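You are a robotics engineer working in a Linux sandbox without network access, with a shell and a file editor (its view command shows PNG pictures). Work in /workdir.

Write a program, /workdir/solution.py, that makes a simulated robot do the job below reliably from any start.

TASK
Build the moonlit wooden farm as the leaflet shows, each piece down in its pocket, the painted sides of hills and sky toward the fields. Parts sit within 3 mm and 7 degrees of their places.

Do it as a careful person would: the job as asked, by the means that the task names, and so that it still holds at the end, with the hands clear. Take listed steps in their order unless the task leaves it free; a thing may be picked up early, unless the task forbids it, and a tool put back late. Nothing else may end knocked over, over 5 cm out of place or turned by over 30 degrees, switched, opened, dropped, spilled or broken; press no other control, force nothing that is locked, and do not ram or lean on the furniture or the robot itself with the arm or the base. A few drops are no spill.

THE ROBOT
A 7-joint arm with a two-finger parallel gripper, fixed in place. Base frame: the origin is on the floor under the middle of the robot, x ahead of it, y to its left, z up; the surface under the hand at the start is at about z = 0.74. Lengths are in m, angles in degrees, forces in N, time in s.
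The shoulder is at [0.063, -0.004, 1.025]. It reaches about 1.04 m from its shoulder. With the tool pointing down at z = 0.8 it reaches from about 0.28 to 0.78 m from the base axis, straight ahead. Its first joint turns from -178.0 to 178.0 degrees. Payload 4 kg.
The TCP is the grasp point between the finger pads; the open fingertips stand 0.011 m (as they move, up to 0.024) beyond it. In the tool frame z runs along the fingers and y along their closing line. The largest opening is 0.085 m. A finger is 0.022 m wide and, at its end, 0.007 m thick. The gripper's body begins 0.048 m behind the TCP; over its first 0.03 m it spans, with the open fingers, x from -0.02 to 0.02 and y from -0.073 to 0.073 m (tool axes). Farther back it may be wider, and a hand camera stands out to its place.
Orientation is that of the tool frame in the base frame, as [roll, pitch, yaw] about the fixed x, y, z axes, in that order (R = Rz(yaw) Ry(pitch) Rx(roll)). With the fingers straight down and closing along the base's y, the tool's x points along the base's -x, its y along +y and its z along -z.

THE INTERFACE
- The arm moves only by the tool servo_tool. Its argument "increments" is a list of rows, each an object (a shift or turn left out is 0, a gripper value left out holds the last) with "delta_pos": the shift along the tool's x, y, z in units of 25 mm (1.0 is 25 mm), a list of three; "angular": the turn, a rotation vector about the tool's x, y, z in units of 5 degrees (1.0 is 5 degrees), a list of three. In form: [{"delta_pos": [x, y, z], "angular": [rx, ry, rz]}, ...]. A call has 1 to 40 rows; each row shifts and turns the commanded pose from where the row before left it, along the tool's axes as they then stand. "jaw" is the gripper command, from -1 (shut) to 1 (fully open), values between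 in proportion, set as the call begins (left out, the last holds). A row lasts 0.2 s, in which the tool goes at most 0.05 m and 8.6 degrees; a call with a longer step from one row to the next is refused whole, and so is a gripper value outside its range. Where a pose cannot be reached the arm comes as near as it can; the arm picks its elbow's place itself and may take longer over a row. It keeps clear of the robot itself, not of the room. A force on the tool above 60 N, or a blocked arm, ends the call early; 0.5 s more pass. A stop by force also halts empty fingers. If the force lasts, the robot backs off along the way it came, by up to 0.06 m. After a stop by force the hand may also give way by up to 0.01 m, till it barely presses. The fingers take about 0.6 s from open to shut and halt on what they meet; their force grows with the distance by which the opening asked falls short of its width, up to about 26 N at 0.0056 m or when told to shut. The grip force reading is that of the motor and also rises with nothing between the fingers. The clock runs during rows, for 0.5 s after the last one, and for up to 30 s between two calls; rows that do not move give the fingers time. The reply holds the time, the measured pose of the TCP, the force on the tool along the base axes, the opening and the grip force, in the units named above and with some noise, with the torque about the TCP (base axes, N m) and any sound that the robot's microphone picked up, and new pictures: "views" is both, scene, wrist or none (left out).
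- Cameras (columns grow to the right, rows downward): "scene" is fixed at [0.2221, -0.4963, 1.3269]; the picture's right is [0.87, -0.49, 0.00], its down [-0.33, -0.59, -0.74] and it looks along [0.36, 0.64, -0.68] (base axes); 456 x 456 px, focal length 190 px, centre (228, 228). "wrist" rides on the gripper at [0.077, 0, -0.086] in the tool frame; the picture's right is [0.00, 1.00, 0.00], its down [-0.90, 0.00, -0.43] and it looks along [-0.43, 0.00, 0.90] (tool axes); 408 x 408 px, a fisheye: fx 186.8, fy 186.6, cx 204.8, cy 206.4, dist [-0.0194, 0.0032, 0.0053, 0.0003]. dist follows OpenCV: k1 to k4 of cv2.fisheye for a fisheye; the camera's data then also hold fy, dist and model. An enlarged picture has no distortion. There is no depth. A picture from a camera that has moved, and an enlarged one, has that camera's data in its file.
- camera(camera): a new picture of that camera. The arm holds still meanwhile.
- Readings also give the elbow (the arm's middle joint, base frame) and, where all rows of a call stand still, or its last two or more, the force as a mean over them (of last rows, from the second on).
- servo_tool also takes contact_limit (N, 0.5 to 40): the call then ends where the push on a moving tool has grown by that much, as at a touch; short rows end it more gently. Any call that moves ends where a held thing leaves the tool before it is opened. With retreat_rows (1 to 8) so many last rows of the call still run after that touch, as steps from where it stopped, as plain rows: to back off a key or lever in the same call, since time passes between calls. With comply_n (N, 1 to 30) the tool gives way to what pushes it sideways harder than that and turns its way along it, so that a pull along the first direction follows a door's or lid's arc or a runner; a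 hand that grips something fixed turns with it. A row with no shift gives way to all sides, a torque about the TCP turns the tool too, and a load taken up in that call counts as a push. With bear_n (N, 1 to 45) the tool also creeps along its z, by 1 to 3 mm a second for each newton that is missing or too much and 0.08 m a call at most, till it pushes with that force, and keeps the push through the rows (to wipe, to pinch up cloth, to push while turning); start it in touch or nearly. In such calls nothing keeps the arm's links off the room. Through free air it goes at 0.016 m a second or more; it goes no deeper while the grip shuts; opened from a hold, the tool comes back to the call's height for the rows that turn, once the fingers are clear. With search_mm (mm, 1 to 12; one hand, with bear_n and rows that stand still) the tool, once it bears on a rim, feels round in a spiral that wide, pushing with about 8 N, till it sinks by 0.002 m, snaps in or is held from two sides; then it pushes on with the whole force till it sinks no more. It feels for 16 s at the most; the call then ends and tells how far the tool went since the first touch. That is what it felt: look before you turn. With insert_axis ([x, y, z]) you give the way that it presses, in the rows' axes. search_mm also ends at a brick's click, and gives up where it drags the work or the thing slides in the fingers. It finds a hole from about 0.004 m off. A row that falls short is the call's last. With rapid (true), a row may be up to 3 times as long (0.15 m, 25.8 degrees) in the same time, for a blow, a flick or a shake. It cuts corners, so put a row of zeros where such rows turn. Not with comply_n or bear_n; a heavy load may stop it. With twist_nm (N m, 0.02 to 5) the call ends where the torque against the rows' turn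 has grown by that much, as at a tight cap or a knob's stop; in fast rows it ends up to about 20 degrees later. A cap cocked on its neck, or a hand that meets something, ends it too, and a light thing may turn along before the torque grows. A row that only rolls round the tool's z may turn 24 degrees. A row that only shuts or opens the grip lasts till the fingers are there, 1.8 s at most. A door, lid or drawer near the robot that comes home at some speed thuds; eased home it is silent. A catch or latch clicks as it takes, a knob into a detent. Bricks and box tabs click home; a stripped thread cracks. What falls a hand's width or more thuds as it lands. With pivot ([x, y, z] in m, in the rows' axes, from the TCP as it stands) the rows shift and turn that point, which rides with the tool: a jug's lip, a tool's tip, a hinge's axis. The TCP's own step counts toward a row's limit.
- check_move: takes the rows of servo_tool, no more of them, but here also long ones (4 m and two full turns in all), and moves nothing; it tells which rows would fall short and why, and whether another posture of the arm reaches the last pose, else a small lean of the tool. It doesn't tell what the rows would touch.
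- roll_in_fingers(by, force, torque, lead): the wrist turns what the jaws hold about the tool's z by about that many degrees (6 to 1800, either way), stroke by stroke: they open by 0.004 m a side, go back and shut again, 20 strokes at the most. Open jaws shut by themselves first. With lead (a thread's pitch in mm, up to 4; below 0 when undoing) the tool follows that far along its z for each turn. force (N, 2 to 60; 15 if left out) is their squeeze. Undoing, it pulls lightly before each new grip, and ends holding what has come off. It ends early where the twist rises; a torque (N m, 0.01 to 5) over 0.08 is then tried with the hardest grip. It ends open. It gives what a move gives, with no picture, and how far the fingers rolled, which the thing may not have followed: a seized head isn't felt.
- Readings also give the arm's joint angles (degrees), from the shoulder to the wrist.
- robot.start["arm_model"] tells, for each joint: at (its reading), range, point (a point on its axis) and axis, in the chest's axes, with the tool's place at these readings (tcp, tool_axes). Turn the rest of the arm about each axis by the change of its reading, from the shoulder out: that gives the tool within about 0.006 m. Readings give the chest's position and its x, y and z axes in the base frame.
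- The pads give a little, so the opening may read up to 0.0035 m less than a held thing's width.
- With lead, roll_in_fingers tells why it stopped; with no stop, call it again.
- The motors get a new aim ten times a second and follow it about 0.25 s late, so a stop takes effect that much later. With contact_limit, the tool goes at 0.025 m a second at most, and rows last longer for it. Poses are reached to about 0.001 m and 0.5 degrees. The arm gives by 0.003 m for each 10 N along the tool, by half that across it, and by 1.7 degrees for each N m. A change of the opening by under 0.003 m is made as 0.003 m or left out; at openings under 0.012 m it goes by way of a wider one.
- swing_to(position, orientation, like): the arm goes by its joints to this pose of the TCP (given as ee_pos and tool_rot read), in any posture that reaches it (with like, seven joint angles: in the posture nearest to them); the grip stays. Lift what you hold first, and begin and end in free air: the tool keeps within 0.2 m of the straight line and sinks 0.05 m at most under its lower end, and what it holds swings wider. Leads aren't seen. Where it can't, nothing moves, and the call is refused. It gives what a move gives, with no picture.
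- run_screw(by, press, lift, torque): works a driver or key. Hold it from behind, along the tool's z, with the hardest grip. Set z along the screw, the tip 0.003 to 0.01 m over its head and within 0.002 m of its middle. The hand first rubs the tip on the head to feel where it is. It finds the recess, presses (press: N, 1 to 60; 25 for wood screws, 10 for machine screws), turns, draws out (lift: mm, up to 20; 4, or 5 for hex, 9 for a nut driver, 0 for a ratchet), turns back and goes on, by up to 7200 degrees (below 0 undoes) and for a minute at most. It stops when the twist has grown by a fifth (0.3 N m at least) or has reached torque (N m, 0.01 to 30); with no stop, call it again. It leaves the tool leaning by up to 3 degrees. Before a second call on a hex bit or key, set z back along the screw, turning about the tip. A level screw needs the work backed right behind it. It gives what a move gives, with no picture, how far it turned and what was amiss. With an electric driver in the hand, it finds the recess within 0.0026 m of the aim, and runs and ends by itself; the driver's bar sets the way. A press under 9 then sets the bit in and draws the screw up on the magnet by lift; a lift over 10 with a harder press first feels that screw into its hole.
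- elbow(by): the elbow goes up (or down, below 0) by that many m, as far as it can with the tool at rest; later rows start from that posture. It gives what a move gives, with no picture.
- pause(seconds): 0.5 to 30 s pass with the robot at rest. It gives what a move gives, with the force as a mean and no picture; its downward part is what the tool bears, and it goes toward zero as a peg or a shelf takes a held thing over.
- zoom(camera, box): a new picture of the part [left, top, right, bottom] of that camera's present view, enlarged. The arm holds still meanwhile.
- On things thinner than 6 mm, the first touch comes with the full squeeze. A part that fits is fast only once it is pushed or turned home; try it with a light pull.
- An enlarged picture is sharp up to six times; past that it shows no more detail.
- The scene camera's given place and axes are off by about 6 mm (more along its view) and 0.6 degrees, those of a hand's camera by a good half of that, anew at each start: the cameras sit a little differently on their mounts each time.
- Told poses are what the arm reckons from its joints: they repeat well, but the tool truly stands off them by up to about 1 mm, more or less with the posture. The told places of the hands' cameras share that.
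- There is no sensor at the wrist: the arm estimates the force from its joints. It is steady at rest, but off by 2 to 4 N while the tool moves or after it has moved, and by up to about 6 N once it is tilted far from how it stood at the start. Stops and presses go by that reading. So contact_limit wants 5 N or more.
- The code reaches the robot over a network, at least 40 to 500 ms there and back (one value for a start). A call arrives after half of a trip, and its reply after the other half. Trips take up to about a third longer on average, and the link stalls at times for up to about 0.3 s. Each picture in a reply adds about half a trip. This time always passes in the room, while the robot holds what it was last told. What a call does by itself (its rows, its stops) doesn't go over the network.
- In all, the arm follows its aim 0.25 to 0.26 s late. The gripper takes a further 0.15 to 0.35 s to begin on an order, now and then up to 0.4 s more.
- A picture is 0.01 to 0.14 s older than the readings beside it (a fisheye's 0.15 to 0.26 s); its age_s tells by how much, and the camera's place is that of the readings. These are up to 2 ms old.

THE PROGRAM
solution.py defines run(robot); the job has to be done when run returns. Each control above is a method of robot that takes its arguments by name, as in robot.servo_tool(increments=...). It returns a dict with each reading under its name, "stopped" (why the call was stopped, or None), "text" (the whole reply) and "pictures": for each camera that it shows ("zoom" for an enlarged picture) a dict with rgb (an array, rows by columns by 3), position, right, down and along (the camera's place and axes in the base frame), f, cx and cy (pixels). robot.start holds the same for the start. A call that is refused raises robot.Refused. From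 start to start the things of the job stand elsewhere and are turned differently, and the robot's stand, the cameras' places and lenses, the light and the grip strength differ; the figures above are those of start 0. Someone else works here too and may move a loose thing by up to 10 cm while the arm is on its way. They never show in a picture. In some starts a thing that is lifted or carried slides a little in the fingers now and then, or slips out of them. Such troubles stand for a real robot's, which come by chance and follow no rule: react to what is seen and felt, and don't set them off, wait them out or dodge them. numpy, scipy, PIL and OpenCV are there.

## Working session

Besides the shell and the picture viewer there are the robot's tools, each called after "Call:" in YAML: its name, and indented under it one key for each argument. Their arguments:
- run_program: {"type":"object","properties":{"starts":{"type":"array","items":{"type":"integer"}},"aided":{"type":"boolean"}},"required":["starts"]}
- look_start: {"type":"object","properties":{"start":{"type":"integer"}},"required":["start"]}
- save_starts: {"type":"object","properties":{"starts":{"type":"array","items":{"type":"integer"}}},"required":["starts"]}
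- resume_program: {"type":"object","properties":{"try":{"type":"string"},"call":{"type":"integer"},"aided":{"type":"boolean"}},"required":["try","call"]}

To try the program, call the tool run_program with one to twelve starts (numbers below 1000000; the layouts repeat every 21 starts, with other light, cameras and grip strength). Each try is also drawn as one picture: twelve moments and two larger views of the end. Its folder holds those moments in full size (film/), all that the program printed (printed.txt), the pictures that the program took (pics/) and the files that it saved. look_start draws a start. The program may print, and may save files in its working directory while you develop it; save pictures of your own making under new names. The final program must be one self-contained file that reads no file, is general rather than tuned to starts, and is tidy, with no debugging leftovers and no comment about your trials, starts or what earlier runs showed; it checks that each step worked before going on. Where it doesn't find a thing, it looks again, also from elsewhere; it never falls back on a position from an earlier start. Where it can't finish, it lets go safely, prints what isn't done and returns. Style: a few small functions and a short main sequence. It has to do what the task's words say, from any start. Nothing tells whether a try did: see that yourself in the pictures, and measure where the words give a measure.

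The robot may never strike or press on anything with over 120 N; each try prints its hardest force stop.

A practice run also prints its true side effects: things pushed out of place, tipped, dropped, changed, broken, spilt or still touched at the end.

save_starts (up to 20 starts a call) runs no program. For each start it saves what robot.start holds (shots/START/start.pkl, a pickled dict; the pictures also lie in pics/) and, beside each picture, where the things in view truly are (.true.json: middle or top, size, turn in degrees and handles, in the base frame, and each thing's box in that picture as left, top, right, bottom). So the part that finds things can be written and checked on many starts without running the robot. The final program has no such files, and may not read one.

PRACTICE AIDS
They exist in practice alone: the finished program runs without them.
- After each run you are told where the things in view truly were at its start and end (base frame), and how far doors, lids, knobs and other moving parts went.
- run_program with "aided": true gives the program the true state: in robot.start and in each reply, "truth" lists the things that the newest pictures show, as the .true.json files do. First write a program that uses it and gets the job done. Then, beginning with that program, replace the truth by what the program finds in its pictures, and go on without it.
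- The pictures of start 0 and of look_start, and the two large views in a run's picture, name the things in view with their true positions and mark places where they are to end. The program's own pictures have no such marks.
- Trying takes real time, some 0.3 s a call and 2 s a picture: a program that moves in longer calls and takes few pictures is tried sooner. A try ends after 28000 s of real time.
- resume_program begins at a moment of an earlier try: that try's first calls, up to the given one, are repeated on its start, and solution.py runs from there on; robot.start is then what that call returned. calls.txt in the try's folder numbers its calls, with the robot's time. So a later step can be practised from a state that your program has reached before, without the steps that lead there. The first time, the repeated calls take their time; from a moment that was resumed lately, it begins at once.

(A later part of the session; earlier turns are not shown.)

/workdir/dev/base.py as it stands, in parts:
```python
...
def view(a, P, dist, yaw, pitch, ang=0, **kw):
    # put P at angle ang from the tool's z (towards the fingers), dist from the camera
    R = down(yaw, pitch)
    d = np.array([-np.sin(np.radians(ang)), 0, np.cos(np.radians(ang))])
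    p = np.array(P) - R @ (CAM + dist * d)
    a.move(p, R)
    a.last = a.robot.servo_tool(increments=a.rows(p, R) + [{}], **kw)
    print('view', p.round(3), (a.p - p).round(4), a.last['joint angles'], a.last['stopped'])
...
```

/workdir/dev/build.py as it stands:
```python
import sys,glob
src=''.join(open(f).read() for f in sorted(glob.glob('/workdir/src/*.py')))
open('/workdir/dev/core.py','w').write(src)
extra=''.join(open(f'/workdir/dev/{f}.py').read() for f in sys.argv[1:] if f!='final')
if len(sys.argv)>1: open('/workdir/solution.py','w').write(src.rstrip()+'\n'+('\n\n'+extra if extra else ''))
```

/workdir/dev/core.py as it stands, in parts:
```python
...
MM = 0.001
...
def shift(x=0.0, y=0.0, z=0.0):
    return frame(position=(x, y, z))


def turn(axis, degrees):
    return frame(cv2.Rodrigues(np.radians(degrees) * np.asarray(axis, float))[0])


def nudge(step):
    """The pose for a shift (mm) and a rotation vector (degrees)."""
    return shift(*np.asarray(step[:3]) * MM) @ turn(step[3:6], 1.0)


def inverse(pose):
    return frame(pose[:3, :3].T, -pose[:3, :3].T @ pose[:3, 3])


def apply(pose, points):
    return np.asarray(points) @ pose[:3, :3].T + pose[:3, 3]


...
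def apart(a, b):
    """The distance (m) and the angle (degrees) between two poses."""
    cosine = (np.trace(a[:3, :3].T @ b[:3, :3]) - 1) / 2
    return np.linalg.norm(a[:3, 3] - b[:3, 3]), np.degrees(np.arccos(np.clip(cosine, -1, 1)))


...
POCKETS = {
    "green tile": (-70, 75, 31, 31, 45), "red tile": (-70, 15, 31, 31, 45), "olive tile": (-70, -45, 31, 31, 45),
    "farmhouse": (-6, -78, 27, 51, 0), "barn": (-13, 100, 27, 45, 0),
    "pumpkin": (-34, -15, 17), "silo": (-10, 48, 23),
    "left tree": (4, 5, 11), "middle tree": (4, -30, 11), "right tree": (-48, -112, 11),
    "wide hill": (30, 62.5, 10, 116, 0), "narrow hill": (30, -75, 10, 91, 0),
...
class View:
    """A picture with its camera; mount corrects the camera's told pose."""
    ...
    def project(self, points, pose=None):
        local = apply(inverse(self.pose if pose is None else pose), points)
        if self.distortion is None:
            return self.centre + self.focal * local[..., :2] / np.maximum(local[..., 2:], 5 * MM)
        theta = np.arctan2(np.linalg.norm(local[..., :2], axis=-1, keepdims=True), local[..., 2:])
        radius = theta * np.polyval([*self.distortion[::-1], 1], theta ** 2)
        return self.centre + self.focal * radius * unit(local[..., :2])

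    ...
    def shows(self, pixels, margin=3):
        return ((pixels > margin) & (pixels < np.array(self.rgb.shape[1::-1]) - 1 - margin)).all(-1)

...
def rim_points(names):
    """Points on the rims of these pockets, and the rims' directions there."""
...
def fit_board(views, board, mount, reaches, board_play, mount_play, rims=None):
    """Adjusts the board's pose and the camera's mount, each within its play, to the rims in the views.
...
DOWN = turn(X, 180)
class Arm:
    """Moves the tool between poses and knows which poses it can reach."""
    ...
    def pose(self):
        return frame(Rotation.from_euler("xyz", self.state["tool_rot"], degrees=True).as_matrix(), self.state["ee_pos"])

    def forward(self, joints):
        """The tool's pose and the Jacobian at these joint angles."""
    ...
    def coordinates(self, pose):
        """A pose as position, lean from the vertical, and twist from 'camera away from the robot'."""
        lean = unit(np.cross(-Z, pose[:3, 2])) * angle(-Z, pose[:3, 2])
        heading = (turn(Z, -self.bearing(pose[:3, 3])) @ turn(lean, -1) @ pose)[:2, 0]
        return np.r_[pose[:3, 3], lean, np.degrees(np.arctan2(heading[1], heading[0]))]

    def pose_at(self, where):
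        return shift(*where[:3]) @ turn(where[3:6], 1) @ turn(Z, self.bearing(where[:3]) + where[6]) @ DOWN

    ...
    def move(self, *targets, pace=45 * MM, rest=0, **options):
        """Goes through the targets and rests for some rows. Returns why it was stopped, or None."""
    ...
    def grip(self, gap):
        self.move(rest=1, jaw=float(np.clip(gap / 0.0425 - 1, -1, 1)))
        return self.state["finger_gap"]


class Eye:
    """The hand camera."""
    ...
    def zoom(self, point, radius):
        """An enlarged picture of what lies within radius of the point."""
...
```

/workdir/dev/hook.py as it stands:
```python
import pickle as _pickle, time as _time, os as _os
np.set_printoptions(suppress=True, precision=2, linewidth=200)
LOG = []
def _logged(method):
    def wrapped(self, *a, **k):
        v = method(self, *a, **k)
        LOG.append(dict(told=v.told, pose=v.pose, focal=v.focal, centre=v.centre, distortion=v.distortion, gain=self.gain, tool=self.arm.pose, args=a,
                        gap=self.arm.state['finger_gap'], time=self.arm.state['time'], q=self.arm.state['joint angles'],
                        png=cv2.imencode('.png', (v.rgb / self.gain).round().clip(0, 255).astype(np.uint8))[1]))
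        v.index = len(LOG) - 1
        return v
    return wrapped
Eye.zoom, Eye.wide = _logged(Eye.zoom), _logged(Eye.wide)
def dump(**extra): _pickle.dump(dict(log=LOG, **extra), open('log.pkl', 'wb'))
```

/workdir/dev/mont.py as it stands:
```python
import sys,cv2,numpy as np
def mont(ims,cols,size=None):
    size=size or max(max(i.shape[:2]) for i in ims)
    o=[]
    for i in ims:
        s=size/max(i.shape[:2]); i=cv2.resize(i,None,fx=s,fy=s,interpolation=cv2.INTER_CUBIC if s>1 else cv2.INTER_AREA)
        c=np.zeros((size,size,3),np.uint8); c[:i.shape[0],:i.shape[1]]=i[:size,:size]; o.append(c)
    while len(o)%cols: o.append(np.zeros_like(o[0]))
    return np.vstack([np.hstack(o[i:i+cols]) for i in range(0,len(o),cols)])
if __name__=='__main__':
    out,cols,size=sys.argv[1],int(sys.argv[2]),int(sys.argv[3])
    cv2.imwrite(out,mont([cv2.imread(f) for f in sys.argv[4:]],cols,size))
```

Call:
run_program:
  starts: [0,1,2,4,7,8]

```text
start 0: the program ran to its end; ended at 53 s after 33 calls; force stops 0; side effects: none; picture: runs/009_start0/film.png
truly, at the start (base frame, m): night sky panel middle [0.593, 0.326, 0.823], turned -90.0 degrees; olive hill panel middle [0.538, 0.326, 0.801], turned -90.0 degrees; wide green hill middle [0.483, 0.388, 0.79], turned -90.0 degrees; narrow green hill middle [0.483, 0.256, 0.789], turned -90.0 degrees; wooden moon middle [0.418, 0.416, 0.821], turned -90.0 degrees; wooden tree middle [0.363, 0.414, 0.782], turned 59.0 degrees; wooden tree middle [0.418, 0.291, 0.786], turned -90.0 degrees; green field tile middle [0.368, 0.3, 0.758], turned 6.0 degrees; red field tile middle [0.341, 0.25, 0.758], turned -154.0 degrees; olive field tile middle [0.336, 0.183, 0.758], turned 89.0 degrees; wooden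 barn middle [0.385, -0.187, 0.769], turned 136.0 degrees; barn roof middle [0.304, -0.34, 0.76], turned -174.0 degrees; wooden farmhouse middle [0.465, -0.285, 0.771], turned -87.0 degrees; farmhouse roof middle [0.283, 0.052, 0.76], turned -142.0 degrees; wooden chimney middle [0.51, -0.385, 0.746], turned 70.0 degrees; wooden silo middle [0.505, -0.178, 0.78], turned -107.0 degrees
truly, at the end (base frame, m): night sky panel middle [0.593, 0.326, 0.823], turned -90.0 degrees; olive hill panel middle [0.538, 0.326, 0.801], turned -90.0 degrees; wide green hill middle [0.483, 0.388, 0.79], turned -90.0 degrees; narrow green hill middle [0.483, 0.256, 0.789], turned -90.0 degrees; wooden moon middle [0.418, 0.416, 0.821], turned -90.0 degrees; wooden tree middle [0.363, 0.414, 0.782], turned 59.0 degrees; wooden tree middle [0.418, 0.291, 0.786], turned -90.0 degrees; wooden tree middle [0.632, 0.258, 0.773], turned -75.0 degrees; green field tile middle [0.368, 0.3, 0.758], turned 6.0 degrees; red field tile middle [0.341, 0.25, 0.758], turned -154.0 degrees; olive field tile middle [0.336, 0.183, 0.758], turned 89.0 degrees; wooden barn middle [0.385, -0.187, 0.769], turned 136.0 degrees; barn roof middle [0.304, -0.34, 0.76], turned -174.0 degrees; wooden farmhouse middle [0.465, -0.285, 0.771], turned -87.0 degrees; farmhouse roof middle [0.283, 0.052, 0.76], turned -142.0 degrees; wooden chimney middle [0.51, -0.385, 0.746], turned 70.0 degrees
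[-11.84  25.33  -0.56  99.42 -16.31  60.85 116.31] [4.2, 26.3, 22.3, 99.8, -26.3, 64.6, 126.2] (np.float64(0.0004277366939277156), np.float64(0.2798158661441884))
None [-48.3, 27.5, -39.0, 117.5, -10.8, 33.3, 174.7] (np.float64(0.0007908500210580801), np.float64(0.20380185243830273))
[ 22.18  27.44   0.67 103.53  20.26  55.51  48.1 ] [39.8, 28.6, 25.9, 104.4, 6.5, 52.8, 61.6] (np.float64(0.0006432331951739075), np.float64(0.03789793145003304))
[  4.38  23.06  -0.1  106.83  -1.86  50.56   1.95] [31.8, 25.8, 37.8, 107.8, -21.0, 53.9, 21.4] (np.float64(0.0003626733823078596), np.float64(0.1195120305940781))
[-12.27  22.58  -0.93 113.08 -25.96  46.03 -41.65] [23.3, 27.9, 48.2, 114.5, -47.2, 59.0, -19.8] (np.float64(0.0007662781970320701), np.float64(0.09974080730053896))
None [85.2, 58.4, 87.6, 114.1, -42.4, 53.2, -120.7] (np.float64(0.0004972120554441398), np.float64(0.19905778849720074))
CAL 0.7237917 0.9267782426778243 [475.27  47.57 768.88] 0.6809877970376276 [-3.5  -0.4  -3.09] [ 0.23  0.46 -0.69]
[-41.94  -1.17  -0.06 105.96  -0.08  60.21   0.29] [94.6, 2.8, 142.8, 107.0, -4.0, 60.7, 7.9] (np.float64(0.0010216025100694365), np.float64(0.28112869327529855))
[-11.86 -16.07  -0.08 117.74  -0.15  63.34   0.48] [98.1, 28.6, 145.0, 118.8, -25.8, 74.0, 41.9] (np.float64(0.0004818324626054955), np.float64(0.24348190949528947))
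[ 26.03 -11.94  -0.08 114.91  -0.12  62.02   0.41] [101.0, 45.1, 138.0, 116.2, -42.7, 93.3, 66.4] (np.float64(0.0008447907533815493), np.float64(0.1398884688264032))
[50.14  7.11 -0.05 96.92 -0.05 60.97  0.23] [104.6, 52.0, 119.3, 98.4, -59.1, 99.4, 58.1] (np.float64(0.001125429032769728), np.float64(0.2859131136033711))
[33.91 33.44  0.02 58.3  -0.05 73.27  0.16] [64.9, 56.6, 98.5, 59.7, -72.5, 100.7, 34.1] (np.float64(0.00032118575769738686), np.float64(0.3569204008436828))
[15.6  20.1  -0.02 79.82 -0.04 65.07  0.18] [59.2, 52.8, 106.0, 81.5, -65.1, 98.0, 46.7] (np.float64(0.0007348558810447011), np.float64(0.30676047033433046))
[-6.56 15.19 -0.03 86.78 -0.04 63.02  0.2 ] [42.3, 50.4, 108.3, 88.6, -61.2, 95.5, 50.0] (np.float64(0.0010597641728368153), np.float64(0.14212866004820685))
[-27.25  24.37  -0.    73.49  -0.04  67.13   0.17] [13.0, 52.2, 100.2, 75.1, -64.7, 96.1, 42.1] (np.float64(0.0011465221820537567), np.float64(0.26850449460049886))
44.22660303115845

start 1: the program ran to its end; ended at 71 s after 33 calls; force stops 0; side effects: none; picture: runs/009_start1/film.png
truly, at the start (base frame, m): night sky panel middle [0.721, -0.26, 0.823], turned -135.0 degrees; olive hill panel middle [0.682, -0.221, 0.801], turned -135.0 degrees; wide green hill middle [0.687, -0.138, 0.79], turned -135.0 degrees; narrow green hill middle [0.593, -0.231, 0.789], turned -135.0 degrees; wooden moon middle [0.66, -0.072, 0.821], turned -135.0 degrees; wooden tree middle [0.389, -0.221, 0.782], turned -67.0 degrees; wooden tree middle [0.673, -0.468, 0.752], turned -148.0 degrees; wooden tree middle [0.682, -0.363, 0.773], turned 69.0 degrees; green field tile middle [0.75, -0.305, 0.749], turned -89.0 degrees; red field tile middle [0.607, -0.005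, 0.758], turned -70.0 degrees; olive field tile middle [0.528, -0.139, 0.758], turned 29.0 degrees; wooden barn middle [0.124, -0.467, 0.769], turned -146.0 degrees; barn roof middle [0.199, -0.6, 0.76], turned 120.0 degrees; wooden farmhouse middle [0.244, -0.723, 0.771], turned 104.0 degrees; farmhouse roof middle [0.157, -0.403, 0.761], turned -35.0 degrees; wooden chimney middle [0.214, -0.465, 0.763], turned 37.0 degrees
truly, at the end (base frame, m): night sky panel middle [0.721, -0.26, 0.823], turned -135.0 degrees; olive hill panel middle [0.682, -0.221, 0.801], turned -135.0 degrees; wide green hill middle [0.687, -0.138, 0.79], turned -135.0 degrees; wooden tree middle [0.389, -0.221, 0.782], turned -67.0 degrees; wooden tree middle [0.673, -0.468, 0.752], turned -148.0 degrees; wooden tree middle [0.682, -0.363, 0.773], turned 69.0 degrees; green field tile middle [0.75, -0.305, 0.749], turned -89.0 degrees; wooden barn middle [0.124, -0.467, 0.769], turned -146.0 degrees; barn roof middle [0.199, -0.6, 0.76], turned 120.0 degrees; wooden farmhouse middle [0.244, -0.723, 0.771], turned 104.0 degrees; farmhouse roof middle [0.157, -0.403, 0.761], turned -35.0 degrees; wooden silo middle [0.08, -0.655, 0.751], turned 135.0 degrees; silo dome middle [0.288, -0.335, 0.759], turned 126.0 degrees; wooden pumpkin middle [0.325, -0.291, 0.766], turned 81.0 degrees; moonlit farm leaflet middle [0.584, -0.693, 0.873], turned -137.0 degrees; farm ground plank middle [0.441, -0.376, 0.759], turned -135.0 degrees
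[-59.99  39.67  -0.45  73.31 -15.02  71.25 109.09] [-75.3, 43.3, -30.3, 72.7, 5.7, 69.8, 94.2] (np.float64(0.0004088035217585964), np.float64(0.20989319806187684))
None [-96.9, 46.5, -52.1, 91.8, 14.3, 46.8, 150.3] (np.float64(0.0004159976516385534), np.float64(0.1765013531323148))
[-32.12  35.97   0.73  86.15  21.27  58.96  49.6 ] [-36.2, 36.3, -6.0, 85.9, 25.6, 60.4, 46.2] (np.float64(0.0009235258163212417), np.float64(0.12965911267844452))
[-45.79  35.96   0.    81.76   0.16  62.55   0.09] [-43.3, 35.9, 4.1, 81.9, -2.4, 62.6, 2.1] (np.float64(0.00034392946966320636), np.float64(0.08606630144191112))
[-59.52  36.47  -0.72  85.18 -20.85  60.06 -49.7 ] [-51.4, 36.5, 12.5, 85.6, -29.2, 62.6, -43.3] (np.float64(0.0006021229425075119), np.float64(0.13897118593687707))
None [8.3, 44.5, 56.2, 95.0, -16.4, 46.9, -147.0] (np.float64(0.0009286631293794359), np.float64(0.22634669127677612))
CAL 0.6549576 0.2550231839258114 [ 442.   -385.06  761.27] -44.9467430366589 [ 2.26 -0.57 19.  ] [ 0.78 -0.25  0.11]
[-82.23  15.62  -0.03  88.06  -0.06  61.32   0.27] [-83.2, 15.5, -1.2, 88.3, 0.0, 61.0, 0.2] (np.float64(0.0008212009197198979), np.float64(0.2979570779927351))
[-59.59   2.65  -0.06 102.6   -0.09  59.75   0.35] [-69.2, 2.9, -10.4, 102.4, 0.6, 59.7, -0.5] (np.float64(0.0010944022889175595), np.float64(0.15112592086136198))
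[-31.61   2.34  -0.06 101.68  -0.09  60.98   0.35] [-52.8, 3.2, -22.8, 101.2, 1.9, 60.7, -1.8] (np.float64(0.0012817315828548815), np.float64(0.3021764741621664))
[-8.67 14.84 -0.03 85.43 -0.06 64.72  0.27] [-33.5, 18.1, -34.9, 84.7, 13.5, 65.5, -11.2] (np.float64(0.0008487764783365375), np.float64(0.33877257164976443))
[-19.73  50.3    0.07  28.22  -0.1   86.45   0.18] [-24.7, 52.3, -23.6, 26.5, 20.4, 88.1, -5.5] (np.float64(0.0008019132880518236), np.float64(0.14977257604938096))
[-36.25  36.9    0.03  55.2   -0.07  72.9    0.2 ] [-46.7, 38.9, -24.1, 54.6, 17.2, 74.1, -9.0] (np.float64(0.0011550966878349721), np.float64(0.2911397125066682))
[-54.62  33.79   0.02  61.76  -0.06  69.45   0.2 ] [-64.8, 35.4, -20.7, 61.2, 13.9, 70.4, -8.3] (np.float64(0.0010079029779835645), np.float64(0.14203693525081496))
[-71.46  45.75   0.05  40.67  -0.08  78.57   0.19] [-76.6, 46.7, -16.2, 40.2, 13.3, 79.2, -5.2] (np.float64(0.00043858160981002497), np.float64(0.19653458714950764))
56.79541850090027

start 2: the program ran to its end; ended at 55 s after 33 calls; force stops 0; side effects: none; picture: runs/009_start2/film.png
truly, at the start (base frame, m): night sky panel middle [0.685, -0.154, 0.823], turned -135.0 degrees; olive hill panel middle [0.646, -0.115, 0.801], turned -135.0 degrees; wide green hill middle [0.651, -0.032, 0.79], turned -135.0 degrees; narrow green hill middle [0.558, -0.125, 0.789], turned -135.0 degrees; wooden moon middle [0.625, 0.034, 0.821], turned -135.0 degrees; wooden tree middle [0.579, -0.012, 0.786], turned -135.0 degrees; wooden tree middle [0.524, -0.029, 0.782], turned 2.0 degrees; wooden tree middle [0.621, -0.376, 0.752], turned -63.0 degrees; green field tile middle [0.489, 0.013, 0.758], turned -114.0 degrees; red field tile middle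 [0.588, 0.076, 0.758], turned -58.0 degrees; olive field tile middle [0.409, -0.074, 0.758], turned 180.0 degrees; wooden barn middle [0.002, -0.385, 0.765], turned -69.0 degrees; barn roof middle [0.138, -0.556, 0.76], turned -144.0 degrees; wooden farmhouse middle [0.156, -0.397, 0.771], turned 146.0 degrees; farmhouse roof middle [0.268, -0.514, 0.761], turned -78.0 degrees; wooden silo middle [0.092, -0.39, 0.78], turned 131.0 degrees
truly, at the end (base frame, m): night sky panel middle [0.685, -0.154, 0.823], turned -135.0 degrees; olive hill panel middle [0.646, -0.115, 0.801], turned -135.0 degrees; wide green hill middle [0.651, -0.032, 0.79], turned -135.0 degrees; wooden moon middle [0.625, 0.034, 0.821], turned -135.0 degrees; wooden tree middle [0.621, -0.376, 0.752], turned -63.0 degrees; green field tile middle [0.489, 0.013, 0.758], turned -114.0 degrees; olive field tile middle [0.409, -0.074, 0.758], turned 180.0 degrees; wooden barn middle [0.002, -0.385, 0.765], turned -69.0 degrees; barn roof middle [0.138, -0.556, 0.76], turned -144.0 degrees; wooden farmhouse middle [0.156, -0.397, 0.771], turned 146.0 degrees; farmhouse roof middle [0.268, -0.514, 0.761], turned -78.0 degrees; wooden chimney middle [0.254, -0.586, 0.763], turned -64.0 degrees; wooden silo middle [0.092, -0.39, 0.78], turned 131.0 degrees; silo dome middle [0.18, -0.246, 0.759], turned -77.0 degrees; wooden pumpkin middle [0.3, -0.132, 0.766], turned -131.0 degrees; moonlit farm leaflet middle [0.46, -0.604, 0.873], turned -130.0 degrees
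[-54.8   27.85  -0.55  95.05 -16.07  62.43 114.9 ] [-70.9, 30.4, -24.9, 94.4, -2.9, 60.5, 102.8] (np.float64(0.000597367737086012), np.float64(0.18211852268191298))
None [-97.1, 32.9, -50.7, 113.9, 5.3, 34.2, 158.6] (np.float64(0.0007890019423977769), np.float64(0.06071471947608756))
[-22.29  29.2    0.66  99.45  19.99  57.58  48.87] [-12.9, 29.4, 14.3, 99.9, 12.5, 55.8, 55.8] (np.float64(0.0002618626907965952), np.float64(0.21455777362127354))
[-39.43  24.69  -0.1  103.18  -1.83  52.34   1.86] [-21.2, 25.8, 25.3, 103.7, -14.9, 53.9, 14.9] (np.float64(0.000625496151180992), np.float64(0.3603008093391963))
[-55.25  23.6   -0.94 110.42 -25.71  46.52 -42.42] [-27.8, 26.3, 36.7, 111.4, -43.0, 55.6, -25.3] (np.float64(0.0010306866274213972), np.float64(0.24782457263747737))
None [38.0, 54.5, 81.4, 110.4, -35.7, 50.3, -127.8] (np.float64(0.000563967728821805), np.float64(0.4262535764235898))
CAL 0.7629766 0.9800423344420925 [ 405.06 -268.55  767.87] -44.64962268575539 [-4.28  2.4   2.06] [0.2  0.27 0.11]
[-84.79  -0.1   -0.06 105.07  -0.08  60.03   0.31] [48.2, 1.5, 138.1, 106.2, -2.9, 60.1, 6.5] (np.float64(0.0011768816163262067), np.float64(0.16176219538835596))
[-55.09 -13.68  -0.08 116.34  -0.15  62.33   0.48] [66.3, 21.5, 146.1, 117.4, -19.9, 68.0, 31.3] (np.float64(0.0010264311044885263), np.float64(0.1444342706075149))
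[-19.3   -9.17  -0.08 112.98  -0.12  61.17   0.42] [81.0, 24.5, 131.3, 114.3, -27.8, 71.0, 38.7] (np.float64(0.000741834758379996), np.float64(0.19358812949562593))
[ 3.88  9.53 -0.04 94.18 -0.06 61.28  0.24] [63.7, 26.2, 88.9, 95.8, -34.8, 71.9, 34.0] (np.float64(0.0006002610000198764), np.float64(0.3107333258473144))
[-11.63  36.66   0.03  52.8   -0.07  75.53   0.16] [14.6, 47.0, 70.4, 54.5, -51.0, 87.6, 24.9] (np.float64(0.00036481907936142764), np.float64(0.10014585338752117))
[-29.38  22.81  -0.01  75.99  -0.05  66.18   0.19] [11.5, 38.0, 78.8, 77.8, -45.9, 80.4, 33.8] (np.float64(0.000658265317228263), np.float64(0.447522688752946))
[-50.78  17.49  -0.02  83.82  -0.05  63.67   0.2 ] [-3.1, 34.9, 84.0, 85.5, -43.7, 78.1, 36.1] (np.float64(0.0007612525014350807), np.float64(0.3115910535158117))
[-71.09  26.06  -0.    71.04  -0.05  67.89   0.18] [-33.6, 41.6, 78.7, 72.4, -49.1, 83.4, 32.8] (np.float64(0.0015185566301127791), np.float64(0.17738451653858853))
47.10894203186035

start 4: the program ran to its end; ended at 76 s after 33 calls; force stops 0; side effects: none; picture: runs/009_start4/film.png
truly, at the start (base frame, m): night sky panel middle [0.543, 0.276, 0.823], turned -90.0 degrees; olive hill panel middle [0.488, 0.276, 0.801], turned -90.0 degrees; wide green hill middle [0.433, 0.338, 0.79], turned -90.0 degrees; narrow green hill middle [0.433, 0.206, 0.789], turned -90.0 degrees; wooden moon middle [0.368, 0.366, 0.821], turned -90.0 degrees; wooden tree middle [0.391, 0.301, 0.775], turned -131.0 degrees; wooden tree middle [0.59, 0.08, 0.773], turned 49.0 degrees; wooden tree middle [0.368, 0.181, 0.786], turned -90.0 degrees; green field tile middle [0.29, 0.287, 0.758], turned -54.0 degrees; red field tile middle [0.284, 0.079, 0.758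], turned 48.0 degrees; olive field tile middle [0.291, 0.137, 0.758], turned 147.0 degrees; wooden barn middle [0.273, -0.106, 0.769], turned 19.0 degrees; barn roof middle [0.249, -0.18, 0.76], turned 174.0 degrees; wooden farmhouse middle [0.376, -0.285, 0.771], turned -84.0 degrees; farmhouse roof middle [0.504, -0.226, 0.761], turned -149.0 degrees; wooden chimney middle [0.328, -0.41, 0.763], turned -96.0 degrees
truly, at the end (base frame, m): night sky panel middle [0.543, 0.276, 0.823], turned -90.0 degrees; olive hill panel middle [0.488, 0.276, 0.801], turned -90.0 degrees; wide green hill middle [0.433, 0.338, 0.79], turned -90.0 degrees; narrow green hill middle [0.433, 0.206, 0.789], turned -90.0 degrees; wooden moon middle [0.368, 0.366, 0.821], turned -90.0 degrees; wooden tree middle [0.391, 0.301, 0.775], turned -131.0 degrees; wooden tree middle [0.59, 0.08, 0.773], turned 49.0 degrees; wooden tree middle [0.368, 0.181, 0.786], turned -90.0 degrees; green field tile middle [0.29, 0.287, 0.758], turned -54.0 degrees; red field tile middle [0.284, 0.079, 0.758], turned 48.0 degrees; olive field tile middle [0.291, 0.137, 0.758], turned 147.0 degrees; wooden barn middle [0.273, -0.106, 0.769], turned 19.0 degrees; barn roof middle [0.249, -0.18, 0.76], turned 174.0 degrees; wooden farmhouse middle [0.376, -0.285, 0.771], turned -84.0 degrees; farmhouse roof middle [0.504, -0.226, 0.761], turned -149.0 degrees; wooden silo middle [0.429, -0.412, 0.78], turned 47.0 degrees
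[-21.21  19.05  -0.52 109.72 -16.5   57.65 120.01] [-32.3, 20.0, -14.6, 109.4, -11.5, 56.6, 114.7] (np.float64(0.0007771348847232407), np.float64(0.3096958560902541))
None [-70.8, 29.5, -49.0, 122.6, -8.3, 35.1, 174.8] (np.float64(0.0007815386025612174), np.float64(0.2174724533110599))
[ 18.81  19.41   0.66 117.44  23.43  48.58  44.02] [24.7, 19.2, 8.1, 117.8, 20.6, 47.4, 47.3] (np.float64(0.00022087911694786995), np.float64(0.2703171331818797))
[ -0.6   16.79  -0.05 116.71   0.19  47.28  -0.01] [14.9, 17.0, 19.4, 117.3, -7.3, 47.6, 8.0] (np.float64(0.00020569455170968027), np.float64(0.22075424683343195))
[-20.1   19.91  -0.75 116.61 -22.8   49.41 -44.3 ] [5.7, 21.6, 32.7, 117.4, -34.9, 55.6, -30.7] (np.float64(0.0005197525064093755), np.float64(0.17822958806764758))
None [86.5, 44.8, 84.3, 126.1, -31.9, 40.7, -129.2] (np.float64(0.00038317026653051923), np.float64(0.2772284312567121))
CAL 0.64246523 0.9435943594359436 [424.89  -3.01 767.64] 0.424976353143383 [ 0.89 -0.89 -0.99] [-0.18  0.6  -0.25]
[-51.65  -1.19  -0.06 106.07  -0.08  60.11   0.27] [102.7, 1.8, 159.4, 106.5, -2.4, 60.5, 6.3] (np.float64(0.0005242503159994763), np.float64(0.23545781917550113))
[-23.79 -21.4   -0.07 120.89  -0.18  65.5    0.55] [102.4, 28.2, 157.2, 121.6, -19.5, 72.8, 36.7] (np.float64(0.0005758397884438898), np.float64(0.318245249532844))
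[ 21.31 -22.09  -0.07 121.24  -0.19  65.85   0.57] [99.6, 47.4, 151.8, 122.1, -35.5, 97.7, 75.8] (np.float64(9.840120741311797e-05), np.float64(0.13905702842096382))
[ 50.86  -2.42  -0.07 107.25  -0.08  60.17   0.28] [106.2, 57.7, 134.4, 108.5, -56.4, 109.0, 71.8] (np.float64(0.00023878935348747605), np.float64(0.24657436549287703))
[32.46 23.1  -0.01 75.76 -0.04 66.13  0.16] [73.7, 53.5, 103.7, 77.3, -66.4, 97.9, 44.1] (np.float64(0.0006419481163036941), np.float64(0.06346691845710975))
[11.64 11.92 -0.04 91.44 -0.05 61.64  0.19] [64.2, 49.3, 111.0, 93.4, -59.0, 94.2, 52.2] (np.float64(0.0002638434460874817), np.float64(0.3745655488956582))
[-12.99   9.65  -0.04  94.28  -0.05  61.07   0.2 ] [42.3, 46.4, 110.6, 95.7, -55.7, 91.8, 52.1] (np.float64(0.0009337266469325431), np.float64(0.34041573728959323))
[-33.92  21.65  -0.01  77.93  -0.04  65.41   0.16] [9.4, 49.3, 99.0, 79.4, -60.9, 92.9, 43.3] (np.float64(0.0006758542905132723), np.float64(0.28267941725841983))
57.83524417877197

start 7: the program ran to its end; ended at 64 s after 33 calls; force stops 0; side effects: none; picture: runs/009_start7/film.png
truly, at the start (base frame, m): night sky panel middle [0.543, 0.376, 0.823], turned -90.0 degrees; olive hill panel middle [0.488, 0.376, 0.801], turned -90.0 degrees; wide green hill middle [0.433, 0.438, 0.79], turned -90.0 degrees; narrow green hill middle [0.433, 0.306, 0.789], turned -90.0 degrees; wooden moon middle [0.368, 0.466, 0.821], turned -90.0 degrees; wooden tree middle [0.368, 0.401, 0.786], turned -90.0 degrees; wooden tree middle [0.294, 0.108, 0.782], turned -135.0 degrees; green field tile middle [0.315, 0.407, 0.758], turned 160.0 degrees; red field tile middle [0.294, 0.471, 0.758], turned 40.0 degrees; olive field tile middle [0.279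, 0.197, 0.758], turned 47.0 degrees; wooden barn middle [0.384, -0.114, 0.769], turned 53.0 degrees; barn roof middle [0.227, -0.165, 0.756], turned -83.0 degrees; wooden farmhouse middle [0.424, -0.298, 0.771], turned 12.0 degrees; farmhouse roof middle [0.391, -0.209, 0.761], turned 32.0 degrees; wooden chimney middle [0.394, -0.334, 0.746], turned 93.0 degrees; wooden silo middle [0.556, 0.084, 0.78], turned 102.0 degrees
truly, at the end (base frame, m): night sky panel middle [0.543, 0.376, 0.823], turned -90.0 degrees; olive hill panel middle [0.488, 0.376, 0.801], turned -90.0 degrees; wide green hill middle [0.433, 0.438, 0.79], turned -90.0 degrees; narrow green hill middle [0.433, 0.306, 0.789], turned -90.0 degrees; wooden moon middle [0.368, 0.466, 0.821], turned -90.0 degrees; wooden tree middle [0.368, 0.401, 0.786], turned -90.0 degrees; wooden tree middle [0.591, 0.346, 0.773], turned 128.0 degrees; wooden tree middle [0.294, 0.108, 0.782], turned -135.0 degrees; green field tile middle [0.315, 0.407, 0.758], turned 160.0 degrees; red field tile middle [0.294, 0.471, 0.758], turned 40.0 degrees; olive field tile middle [0.279, 0.197, 0.758], turned 47.0 degrees; wooden barn middle [0.384, -0.114, 0.769], turned 53.0 degrees; barn roof middle [0.227, -0.165, 0.756], turned -83.0 degrees; wooden farmhouse middle [0.424, -0.298, 0.771], turned 12.0 degrees; farmhouse roof middle [0.391, -0.209, 0.761], turned 32.0 degrees; wooden silo middle [0.556, 0.084, 0.78], turned 102.0 degrees
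[ -5.09  21.13  -0.55 106.47 -16.39  58.55 118.76] [-3.6, 21.0, 1.2, 106.6, -17.0, 58.7, 119.1] (np.float64(0.000660493655340159), np.float64(0.1990769915762924))
None [-45.3, 20.8, -44.2, 126.9, -10.8, 27.9, 175.8] (np.float64(0.0007916854577641792), np.float64(0.30812418451115264))
[ 29.57  26.29   0.54 105.42  17.14  58.04  50.97] [37.7, 26.4, 11.7, 105.6, 11.9, 57.1, 56.3] (np.float64(0.00023818962252771648), np.float64(0.20686936900804043))
[  9.93  17.98  -0.2  115.51  -4.82  46.58   5.25] [30.0, 18.3, 25.3, 116.5, -15.3, 47.8, 16.5] (np.float64(0.0009377438274437055), np.float64(0.2574463860609291))
[ -6.96  15.5   -1.09 126.07 -32.24  38.1  -34.36] [21.5, 16.7, 34.0, 127.1, -43.8, 44.9, -21.4] (np.float64(0.0001832050267036877), np.float64(0.17284398915696536))
None [98.9, 56.5, 83.6, 116.3, -33.1, 51.5, -128.7] (np.float64(0.00025258888240971527), np.float64(0.043900106771464054))
CAL 0.70897645 0.9798314268512944 [425.78  95.46 767.51] 0.15435719978981496 [ 1.59 -0.64 -2.42] [-0.33 -0.2  -0.24]
[-42.01 -11.37  -0.08 114.79  -0.17  61.58   0.57] [75.6, -53.9, 43.6, 115.9, 50.2, 101.6, -73.5] (np.float64(0.0008365894230909179), np.float64(0.24731597602867192))
[ -4.19 -24.96  -0.06 122.68  -0.28  67.29   0.96] [91.8, -45.4, 30.3, 123.4, 35.3, 91.9, -68.9] (np.float64(0.0006900589288877944), np.float64(0.2115239039573616))
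[ 37.03 -14.31  -0.08 116.86  -0.19  62.45   0.64] [123.1, -33.8, 45.8, 117.9, 34.6, 77.0, -47.8] (np.float64(0.000631927473220172), np.float64(0.196073981719149))
[57.72  8.66 -0.04 95.45 -0.08 60.89  0.32] [94.8, 9.8, 44.0, 96.4, -9.2, 61.8, 9.2] (np.float64(0.0009857679252703365), np.float64(0.25526367605728706))
[39.37 31.72  0.02 61.89 -0.07 71.39  0.22] [61.5, 35.6, 45.1, 62.6, -28.9, 76.4, 17.6] (np.float64(0.0013205526376571042), np.float64(0.224599125834387))
[21.46 15.78 -0.03 86.34 -0.07 62.87  0.28] [60.5, 20.5, 55.4, 87.8, -21.8, 66.2, 19.0] (np.float64(0.0011482204014951465), np.float64(0.3006542741968012))
[-2.02  8.06 -0.05 96.21 -0.08 60.74  0.33] [51.4, 12.3, 65.5, 97.7, -15.5, 62.9, 15.8] (np.float64(0.001123460934620309), np.float64(0.221262168312691))
[-25.57  14.98  -0.03  87.39  -0.07  62.62   0.29] [20.1, 23.4, 67.3, 88.7, -27.9, 68.7, 24.9] (np.float64(0.001086726414543971), np.float64(0.1950688577625185))
53.606036901474

start 8: the program ran to its end; ended at 49 s after 34 calls; force stops 0; side effects: none; picture: runs/009_start8/film.png
truly, at the start (base frame, m): night sky panel middle [0.685, -0.295, 0.823], turned -135.0 degrees; olive hill panel middle [0.646, -0.256, 0.801], turned -135.0 degrees; wide green hill middle [0.651, -0.173, 0.79], turned -135.0 degrees; narrow green hill middle [0.558, -0.267, 0.789], turned -135.0 degrees; wooden moon middle [0.625, -0.107, 0.821], turned -135.0 degrees; wooden tree middle [0.677, -0.354, 0.773], turned -96.0 degrees; wooden tree middle [0.506, -0.187, 0.782], turned -4.0 degrees; wooden tree middle [0.567, -0.481, 0.773], turned -130.0 degrees; green field tile middle [0.517, -0.129, 0.758], turned -135.0 degrees; red field tile middle [0.547, -0.064, 0.758], turned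 -180.0 degrees; olive field tile middle [0.402, -0.225, 0.758], turned -144.0 degrees; wooden barn middle [0.071, -0.468, 0.767], turned 172.0 degrees; barn roof middle [0.25, -0.656, 0.76], turned -64.0 degrees; wooden farmhouse middle [0.185, -0.7, 0.771], turned 104.0 degrees; farmhouse roof middle [0.001, -0.543, 0.76], turned 141.0 degrees; wooden silo middle [0.049, -0.593, 0.78], turned -46.0 degrees
truly, at the end (base frame, m): night sky panel middle [0.685, -0.295, 0.823], turned -135.0 degrees; olive hill panel middle [0.646, -0.256, 0.801], turned -135.0 degrees; wide green hill middle [0.651, -0.173, 0.79], turned -135.0 degrees; narrow green hill middle [0.558, -0.267, 0.789], turned -135.0 degrees; wooden moon middle [0.625, -0.107, 0.821], turned -135.0 degrees; wooden tree middle [0.677, -0.354, 0.773], turned -96.0 degrees; wooden tree middle [0.506, -0.187, 0.782], turned -4.0 degrees; wooden tree middle [0.567, -0.481, 0.773], turned -130.0 degrees; green field tile middle [0.517, -0.129, 0.758], turned -135.0 degrees; red field tile middle [0.547, -0.064, 0.758], turned -180.0 degrees; olive field tile middle [0.402, -0.225, 0.758], turned -144.0 degrees; wooden barn middle [0.071, -0.468, 0.767], turned 172.0 degrees; barn roof middle [0.25, -0.656, 0.76], turned -64.0 degrees; wooden farmhouse middle [0.185, -0.7, 0.771], turned 104.0 degrees; farmhouse roof middle [0.001, -0.543, 0.76], turned 141.0 degrees; wooden silo middle [0.049, -0.593, 0.78], turned -46.0 degrees
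None [7.9, 70.8, -43.1, 1.1, 27.2, 109.6, 95.5] (np.float64(0.15200242744944936), np.float64(3.2590359075732818))
None [9.2, 70.5, -42.1, 2.6, 28.0, 107.3, 98.9] (np.float64(0.2002176762413237), np.float64(70.30262586448248))
None [9.6, 70.7, -41.8, 1.9, 28.3, 107.6, 99.0] (np.float64(0.2040456586481941), np.float64(44.957552160354034))
None [12.7, 76.3, -35.1, 6.4, 19.3, 87.1, -1.1] (np.float64(0.0005366485162363326), np.float64(0.4129703069417895))
[  34.17   48.79    5.5    82.83   42.9    15.44 -113.41] [40.3, 49.4, 16.7, 82.7, 12.2, 13.0, -87.8] (np.float64(0.0004529684483560947), np.float64(0.40758731401319453))
None [35.3, 80.3, 22.5, 2.1, 0.0, 86.1, -107.1] (np.float64(0.09621063857348802), np.float64(56.0972259329002))
CAL 0.5016038 0.2875876791704788 [820.82 316.86 752.08] -59.0689248822363 [ 4.33  5.77 11.33] [ 1.64 -0.61 -0.37]
[28.49  7.28 -0.05 99.97 -0.04 57.75  0.15] [22.7, 7.4, -6.6, 100.0, 1.2, 57.4, -1.2] (np.float64(0.00046963194931725233), np.float64(0.336989671444456))
[29.31 38.    0.03 53.34 -0.05 73.65  0.1 ] [26.8, 38.3, -5.4, 53.1, 3.7, 73.8, -1.8] (np.float64(0.0007211710325700206), np.float64(0.14598429712086877))
None [29.4, 62.7, -3.6, 2.9, 3.6, 99.0, -0.1] (np.float64(0.13173334879207835), np.float64(0.4904418011496047))
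None [29.4, 63.1, -3.6, 2.4, 3.6, 99.1, -0.2] (np.float64(0.3502716165026175), np.float64(0.7298069833371367))
None [29.3, 63.7, -3.5, 1.1, 3.6, 99.5, 0.1] (np.float64(0.423026126693713), np.float64(11.684585380270757))
None [28.8, 63.8, -3.5, 1.2, 3.5, 99.0, 0.3] (np.float64(0.2615680114785196), np.float64(14.390734410681416))
[11.42 46.04  0.06 38.1  -0.07 80.84  0.1 ] [10.5, 45.9, -2.7, 38.4, 2.0, 80.5, -0.9] (np.float64(0.00047426612048399067), np.float64(0.36057174696962013))
[ 3.61 15.05 -0.03 90.1  -0.03 59.83  0.13] [2.1, 15.0, -1.9, 90.4, 0.4, 59.5, -0.4] (np.float64(0.0011839356078417835), np.float64(0.39851256940244123))
44.03726363182068
```

```bash
cd /workdir; grep -h CAL runs/*/printed.txt
```

```text
CAL 0.7237917 0.9267782426778243 [475.27  47.57 768.88] 0.6809877970376276 [-3.5  -0.4  -3.09] [ 0.23  0.46 -0.69]
CAL 0.6549576 0.2550231839258114 [ 442.   -385.06  761.27] -44.9467430366589 [ 2.26 -0.57 19.  ] [ 0.78 -0.25  0.11]
CAL 0.7629766 0.9800423344420925 [ 405.06 -268.55  767.87] -44.64962268575539 [-4.28  2.4   2.06] [0.2  0.27 0.11]
CAL 0.64246523 0.9435943594359436 [424.89  -3.01 767.64] 0.424976353143383 [ 0.89 -0.89 -0.99] [-0.18  0.6  -0.25]
CAL 0.70897645 0.9798314268512944 [425.78  95.46 767.51] 0.15435719978981496 [ 1.59 -0.64 -2.42] [-0.33 -0.2  -0.24]
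CAL 0.5016038 0.2875876791704788 [820.82 316.86 752.08] -59.0689248822363 [ 4.33  5.77 11.33] [ 1.64 -0.61 -0.37]
```

```bash
cd /workdir
cat > dev/util.py <<'E'
import sys,pickle,time,json,glob,types;sys.path.insert(0,'/workdir/dev')
from core import *
from mont import mont
np.set_printoptions(suppress=True,precision=2,linewidth=200)
def load(run):
    d=pickle.load(open(f'/workdir/runs/{run}/log.pkl','rb'));V=[]
    for i,l in enumerate(d['log']):
        v=View.__new__(View);v.__dict__.update(l);v.rgb=(cv2.imdecode(l['png'],1)*l['gain']).astype(np.float32);v.index=i;V.append(v)
    return V,d
def vec(T): return np.r_[T[:3,3]*1000,Rotation.from_matrix(T[:3,:3]).as_rotvec(degrees=True)]
def bgr(v,txt=None):
    im=np.ascontiguousarray(v.rgb.clip(0,255).astype(np.uint8)[:,:,::-1])
    if txt is not None: cv2.putText(im,str(txt),(5,20),0,.7,(0,255,255),2)
    return im
def truth(s):
    T={}
    for c in('scene','wrist'):
        for x in json.load(open(f'/workdir/shots/{s%21}/pics/000_{c}.true.json'))['things']: T[x['name'],tuple(x['centre'])]=x
    return list(T.values())
def true_board(s):
    sky=[x for x in truth(s) if 'sky' in x['name']][0]
    return shift(*sky['centre'][:2],.769)@turn(Z,sky['yaw']+90)@shift(-.118,-.28)
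def fake_arm(s=0): return Arm(types.SimpleNamespace(start=pickle.load(open(f'/workdir/shots/{s}/start.pkl','rb'))))
E
cat > dev/t3.py <<'E'
from util import *
arm=fake_arm()
for s in (0,2,4,7):
    V,d=load(f'009_start{s}');B0=true_board(s);obs=[]
    for v in V[1:15]:
        B,_,sh=fit_board([v],B0,d['mount'],[.006,.004],[10,10,3,.3,.3,2],[1e-3]*6)
        B,_,sh=fit_board([v],B,d['mount'],[.003,.001,.001],[10,10,10,3,3,3],[1e-3]*6)
        n=v.shows(v.project(apply(B,rim_points(POCKETS)[0]))).mean()
        if sh>.8 and n>.6: obs.append((v,inverse(v.told@d['mount'])@B))
    for jp in (1e-4,.1):
        def res(x,full=False):
            r=[]
            for v,CB in obs:
                q=np.radians(v.q);E=arm.forward(q+np.radians(x[12:]))[0]@inverse(arm.forward(q)[0])
                r.append(vec(inverse(B0@nudge(x[:6]))@E@v.told@nudge(x[6:12])@CB))
            if full: return np.array(r)
            return np.r_[(np.array(r)/[.15,.15,.3,.15,.15,.05]).ravel(),x[3:5]*100,x[12:]/jp]
        o=least_squares(res,np.zeros(19));print(s,len(obs),o.x[:6],o.x[6:12],o.x[12:],round(o.cost));print('   rms',res(o.x,1).std(0))
        if s==0 and jp<.01: print(res(o.x,1))
E
python3 dev/t3.py
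```

```text
0 10 [ 0.12  1.61 -0.96  0.    0.    0.24] [-2.97 -0.65 -2.82  0.24  0.27 -0.32] [ 0.  0.  0. -0. -0. -0. -0.] 62
   rms [0.27 0.22 0.53 0.1  0.15 0.06]
[[ 0.04  0.04  0.54  0.28  0.12  0.03]
 [ 0.22  0.13  0.75  0.21  0.14  0.11]
 [ 0.3   0.11  0.38  0.11  0.05  0.03]
 [ 0.23 -0.08  0.37  0.02  0.06  0.03]
 [ 0.35 -0.02  0.38 -0.05  0.18  0.07]
 [-0.35 -0.51 -0.3  -0.01  0.47 -0.13]
 [-0.19  0.05 -0.23  0.06 -0.11 -0.  ]
 [ 0.1   0.03 -0.33  0.   -0.01 -0.04]
 [-0.33 -0.14 -0.69  0.02 -0.07 -0.05]
 [-0.38  0.4  -0.88  0.14  0.13 -0.04]]
0 10 [ 1.3   0.68 -1.35  0.   -0.    0.04] [-2.74 -1.5  -2.02  0.09  0.24 -0.29] [ 0.   -0.04  0.15  0.03 -0.08 -0.11  0.  ] 14
   rms [0.1  0.13 0.2  0.05 0.09 0.01]
2 10 [ 1.03  1.05 -1.31  0.   -0.   -0.01] [-4.1   2.39  2.09  0.21  0.17  0.47] [-0.  0. -0. -0.  0. -0.  0.] 15
   rms [0.13 0.1  0.24 0.09 0.08 0.03]
2 10 [ 1.21  1.06 -1.37  0.   -0.   -0.01] [-4.03  2.35  2.18  0.2   0.14  0.47] [ 0.    0.   -0.01 -0.01  0.01 -0.02  0.  ] 14
   rms [0.12 0.08 0.25 0.08 0.07 0.03]
4 10 [-0.16  1.07 -1.01  0.    0.    0.03] [ 0.77  0.01 -1.76 -0.01  0.57  0.17] [-0.  0. -0. -0. -0. -0. -0.] 74
   rms [0.3  0.34 0.48 0.12 0.13 0.06]
4 10 [ 1.1   0.81 -1.8   0.   -0.    0.02] [ 1.49 -0.41 -0.86 -0.05  0.38  0.09] [ 0.    0.03 -0.01 -0.04 -0.03 -0.13 -0.  ] 15
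   rms [0.15 0.11 0.26 0.06 0.06 0.03]
7 10 [ 0.71 -0.5  -1.63  0.    0.   -0.  ] [ 1.57 -0.06 -2.41 -0.17 -0.23 -0.08] [ 0.  0. -0.  0.  0.  0.  0.] 19
   rms [0.19 0.1  0.27 0.07 0.11 0.02]
7 10 [ 0.58 -0.45 -1.35  0.    0.    0.02] [ 1.67  0.02 -2.73 -0.2  -0.27 -0.08] [ 0.    0.04 -0.03 -0.02  0.02  0.01  0.  ] 10
   rms [0.1  0.09 0.18 0.06 0.1  0.02]
```

```bash
cd /workdir && cat >> dev/hook.py <<'E'
import builtins as _b
def print(*a, **k):
    with open('out.txt', 'a') as f: _b.print(*a, **k, file=f)
E
cat > dev/exp1.py <<'E'
def run(robot):
    arm = Arm(robot); eye = Eye(arm)
    def roll(tw):
        c = arm.coordinates(arm.aim); d = tw - c[6]; n = int(abs(d) / 20) + 1
        arm.state = robot.servo_tool(increments=[{'angular': [0, 0, -d / n / 5]}] * n + [{}] * 3)
        c[6] = tw; arm.aim = arm.pose_at(c); print('roll', tw, arm.state['time'], arm.state['joint angles'], apart(arm.aim, arm.pose))
    def go(T, **k):
        if abs(arm.coordinates(T)[6] - arm.coordinates(arm.aim)[6]) > 5: roll(arm.coordinates(T)[6])
        return arm.move(T, **k)
    board = shift(.475, .047, .768); views = []
    go(arm.pose_at(np.r_[board[:3, 3] + .2 * Z, 0, 0, 0, 150]))
    go(arm.pose_at(np.r_[board[:3, 3] + .09 * Z, 0, 0, 0, 150]), rest=2)
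    for tw in (150, 50, -50, -150):
        roll(tw); views.append(eye.zoom(board[:3, 3] + arm.pose[:3, 0] * .02, .06))
    for off in ((0, .12, .22), (0, -.12, .22), (.1, 0, .2), (-.1, 0, .2)):
        go(arm.pose_at(np.r_[board[:3, 3] + off, 0, 0, 0, -90 if off[0] else 0]), rest=3); views.append(eye.zoom(board[:3, 3], .1)); print(arm.state['joint angles'])
    board, eye.mount, sh = fit_board(views, board, nudge([-2.7, -1, -2.5, 0, 0, 0]), [.005, .004, .002, .001, .001], [10, 10, 10, .01, .01, 3], [5, 5, 5, .5, .5, .5])
    print('CAL', sh, board[:3, 3] * 1000, np.degrees(np.arctan2(board[1, 0], board[0, 0])), eye.mount[:3, 3] * 1000, Rotation.from_matrix(eye.mount[:3, :3]).as_rotvec(degrees=True))
    G = shift(0, 0, .018 + .0236 - .008) @ DOWN
    T = shift(.3365, .184, .748) @ turn(Z, -1) @ G
    go(shift(z=.15) @ T); go(shift(z=.03) @ T, jaw=.05); go(T, pace=.01); print(arm.grip(0), arm.state['text'])
    go(shift(z=.05) @ T)
    P = board @ shift(-.07, -.045, 0) @ turn(Z, 45) @ G
    def st(tag): print(tag, arm.state['time'], (inverse(P) @ arm.pose)[:3, 3] * 1000, arm.state['wrist_force'], arm.state['torque'], arm.state['finger_gap'], arm.state['stopped'])
    go(shift(z=.03) @ P)
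    for off in ((0, 0), (1, 0), (-1, 0), (0, 1), (0, -1), (1.7, 0), (-1.7, 0), (0, 1.7), (0, -1.7), (3, 2)):
        Q = P @ shift(off[0] * MM, off[1] * MM)
        go(shift(z=.004) @ Q, rest=2, pace=.01); st(f'--- {off}')
        eye.zoom(apply(arm.pose, (0, 0, .025)), .03)
        go(shift(z=-.003) @ Q, pace=.002, rest=2); st('in3')
        if off != (3, 2): go(shift(z=.004) @ Q, pace=.003)
    go(shift(z=.001) @ Q, pace=.003)
    arm.move(rest=3, bear_n=8, search_mm=5); st('search'); print(arm.state['text'])
    eye.zoom(apply(arm.pose, (0, 0, .025)), .03)
    arm.grip(.04); st('open'); go(shift(z=.05) @ arm.aim, views='wrist')
    print([t for t in arm.state['truth'] if 'olive f' in t['name'] or 'plank' in t['name']])
    dump(board=board, mount=eye.mount)
E
python3 dev/build.py hook exp1
```

```text
(no output)
```

Call:
run_program:
  starts: [0]
  aided: true

```text
start 0: the program ran to its end; ended at 100 s after 73 calls; force stops 0; side effects: none; picture: runs/010_start0/film.png
truly, at the start (base frame, m): night sky panel middle [0.593, 0.326, 0.823], turned -90.0 degrees; olive hill panel middle [0.538, 0.326, 0.801], turned -90.0 degrees; wide green hill middle [0.483, 0.388, 0.79], turned -90.0 degrees; narrow green hill middle [0.483, 0.256, 0.789], turned -90.0 degrees; wooden moon middle [0.418, 0.416, 0.821], turned -90.0 degrees; wooden tree middle [0.363, 0.414, 0.782], turned 59.0 degrees; wooden tree middle [0.418, 0.291, 0.786], turned -90.0 degrees; green field tile middle [0.368, 0.3, 0.758], turned 6.0 degrees; red field tile middle [0.341, 0.25, 0.758], turned -154.0 degrees; olive field tile middle [0.336, 0.183, 0.758], turned 89.0 degrees; wooden barn middle [0.385, -0.187, 0.769], turned 136.0 degrees; barn roof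 middle [0.304, -0.34, 0.76], turned -174.0 degrees; wooden farmhouse middle [0.465, -0.285, 0.771], turned -87.0 degrees; farmhouse roof middle [0.283, 0.052, 0.76], turned -142.0 degrees; wooden chimney middle [0.51, -0.385, 0.746], turned 70.0 degrees; wooden silo middle [0.505, -0.178, 0.78], turned -107.0 degrees
truly, at the end (base frame, m): night sky panel middle [0.593, 0.326, 0.823], turned -90.0 degrees; wide green hill middle [0.483, 0.388, 0.79], turned -90.0 degrees; narrow green hill middle [0.483, 0.256, 0.789], turned -90.0 degrees; wooden moon middle [0.418, 0.416, 0.821], turned -90.0 degrees; wooden tree middle [0.363, 0.414, 0.782], turned 59.0 degrees; wooden tree middle [0.418, 0.291, 0.786], turned -90.0 degrees; green field tile middle [0.368, 0.3, 0.758], turned 6.0 degrees; red field tile middle [0.341, 0.25, 0.758], turned -154.0 degrees; olive field tile middle [0.406, 0.002, 0.77], turned 135.0 degrees; wooden barn middle [0.385, -0.187, 0.769], turned 136.0 degrees; barn roof middle [0.304, -0.34, 0.76], turned -174.0 degrees; wooden farmhouse middle [0.465, -0.285, 0.771], turned -87.0 degrees; farmhouse roof middle [0.283, 0.052, 0.76], turned -142.0 degrees; wooden chimney middle [0.51, -0.385, 0.746], turned 70.0 degrees; wooden silo middle [0.505, -0.178, 0.78], turned -107.0 degrees; silo dome middle [0.472, -0.346, 0.759], turned -155.0 degrees
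```

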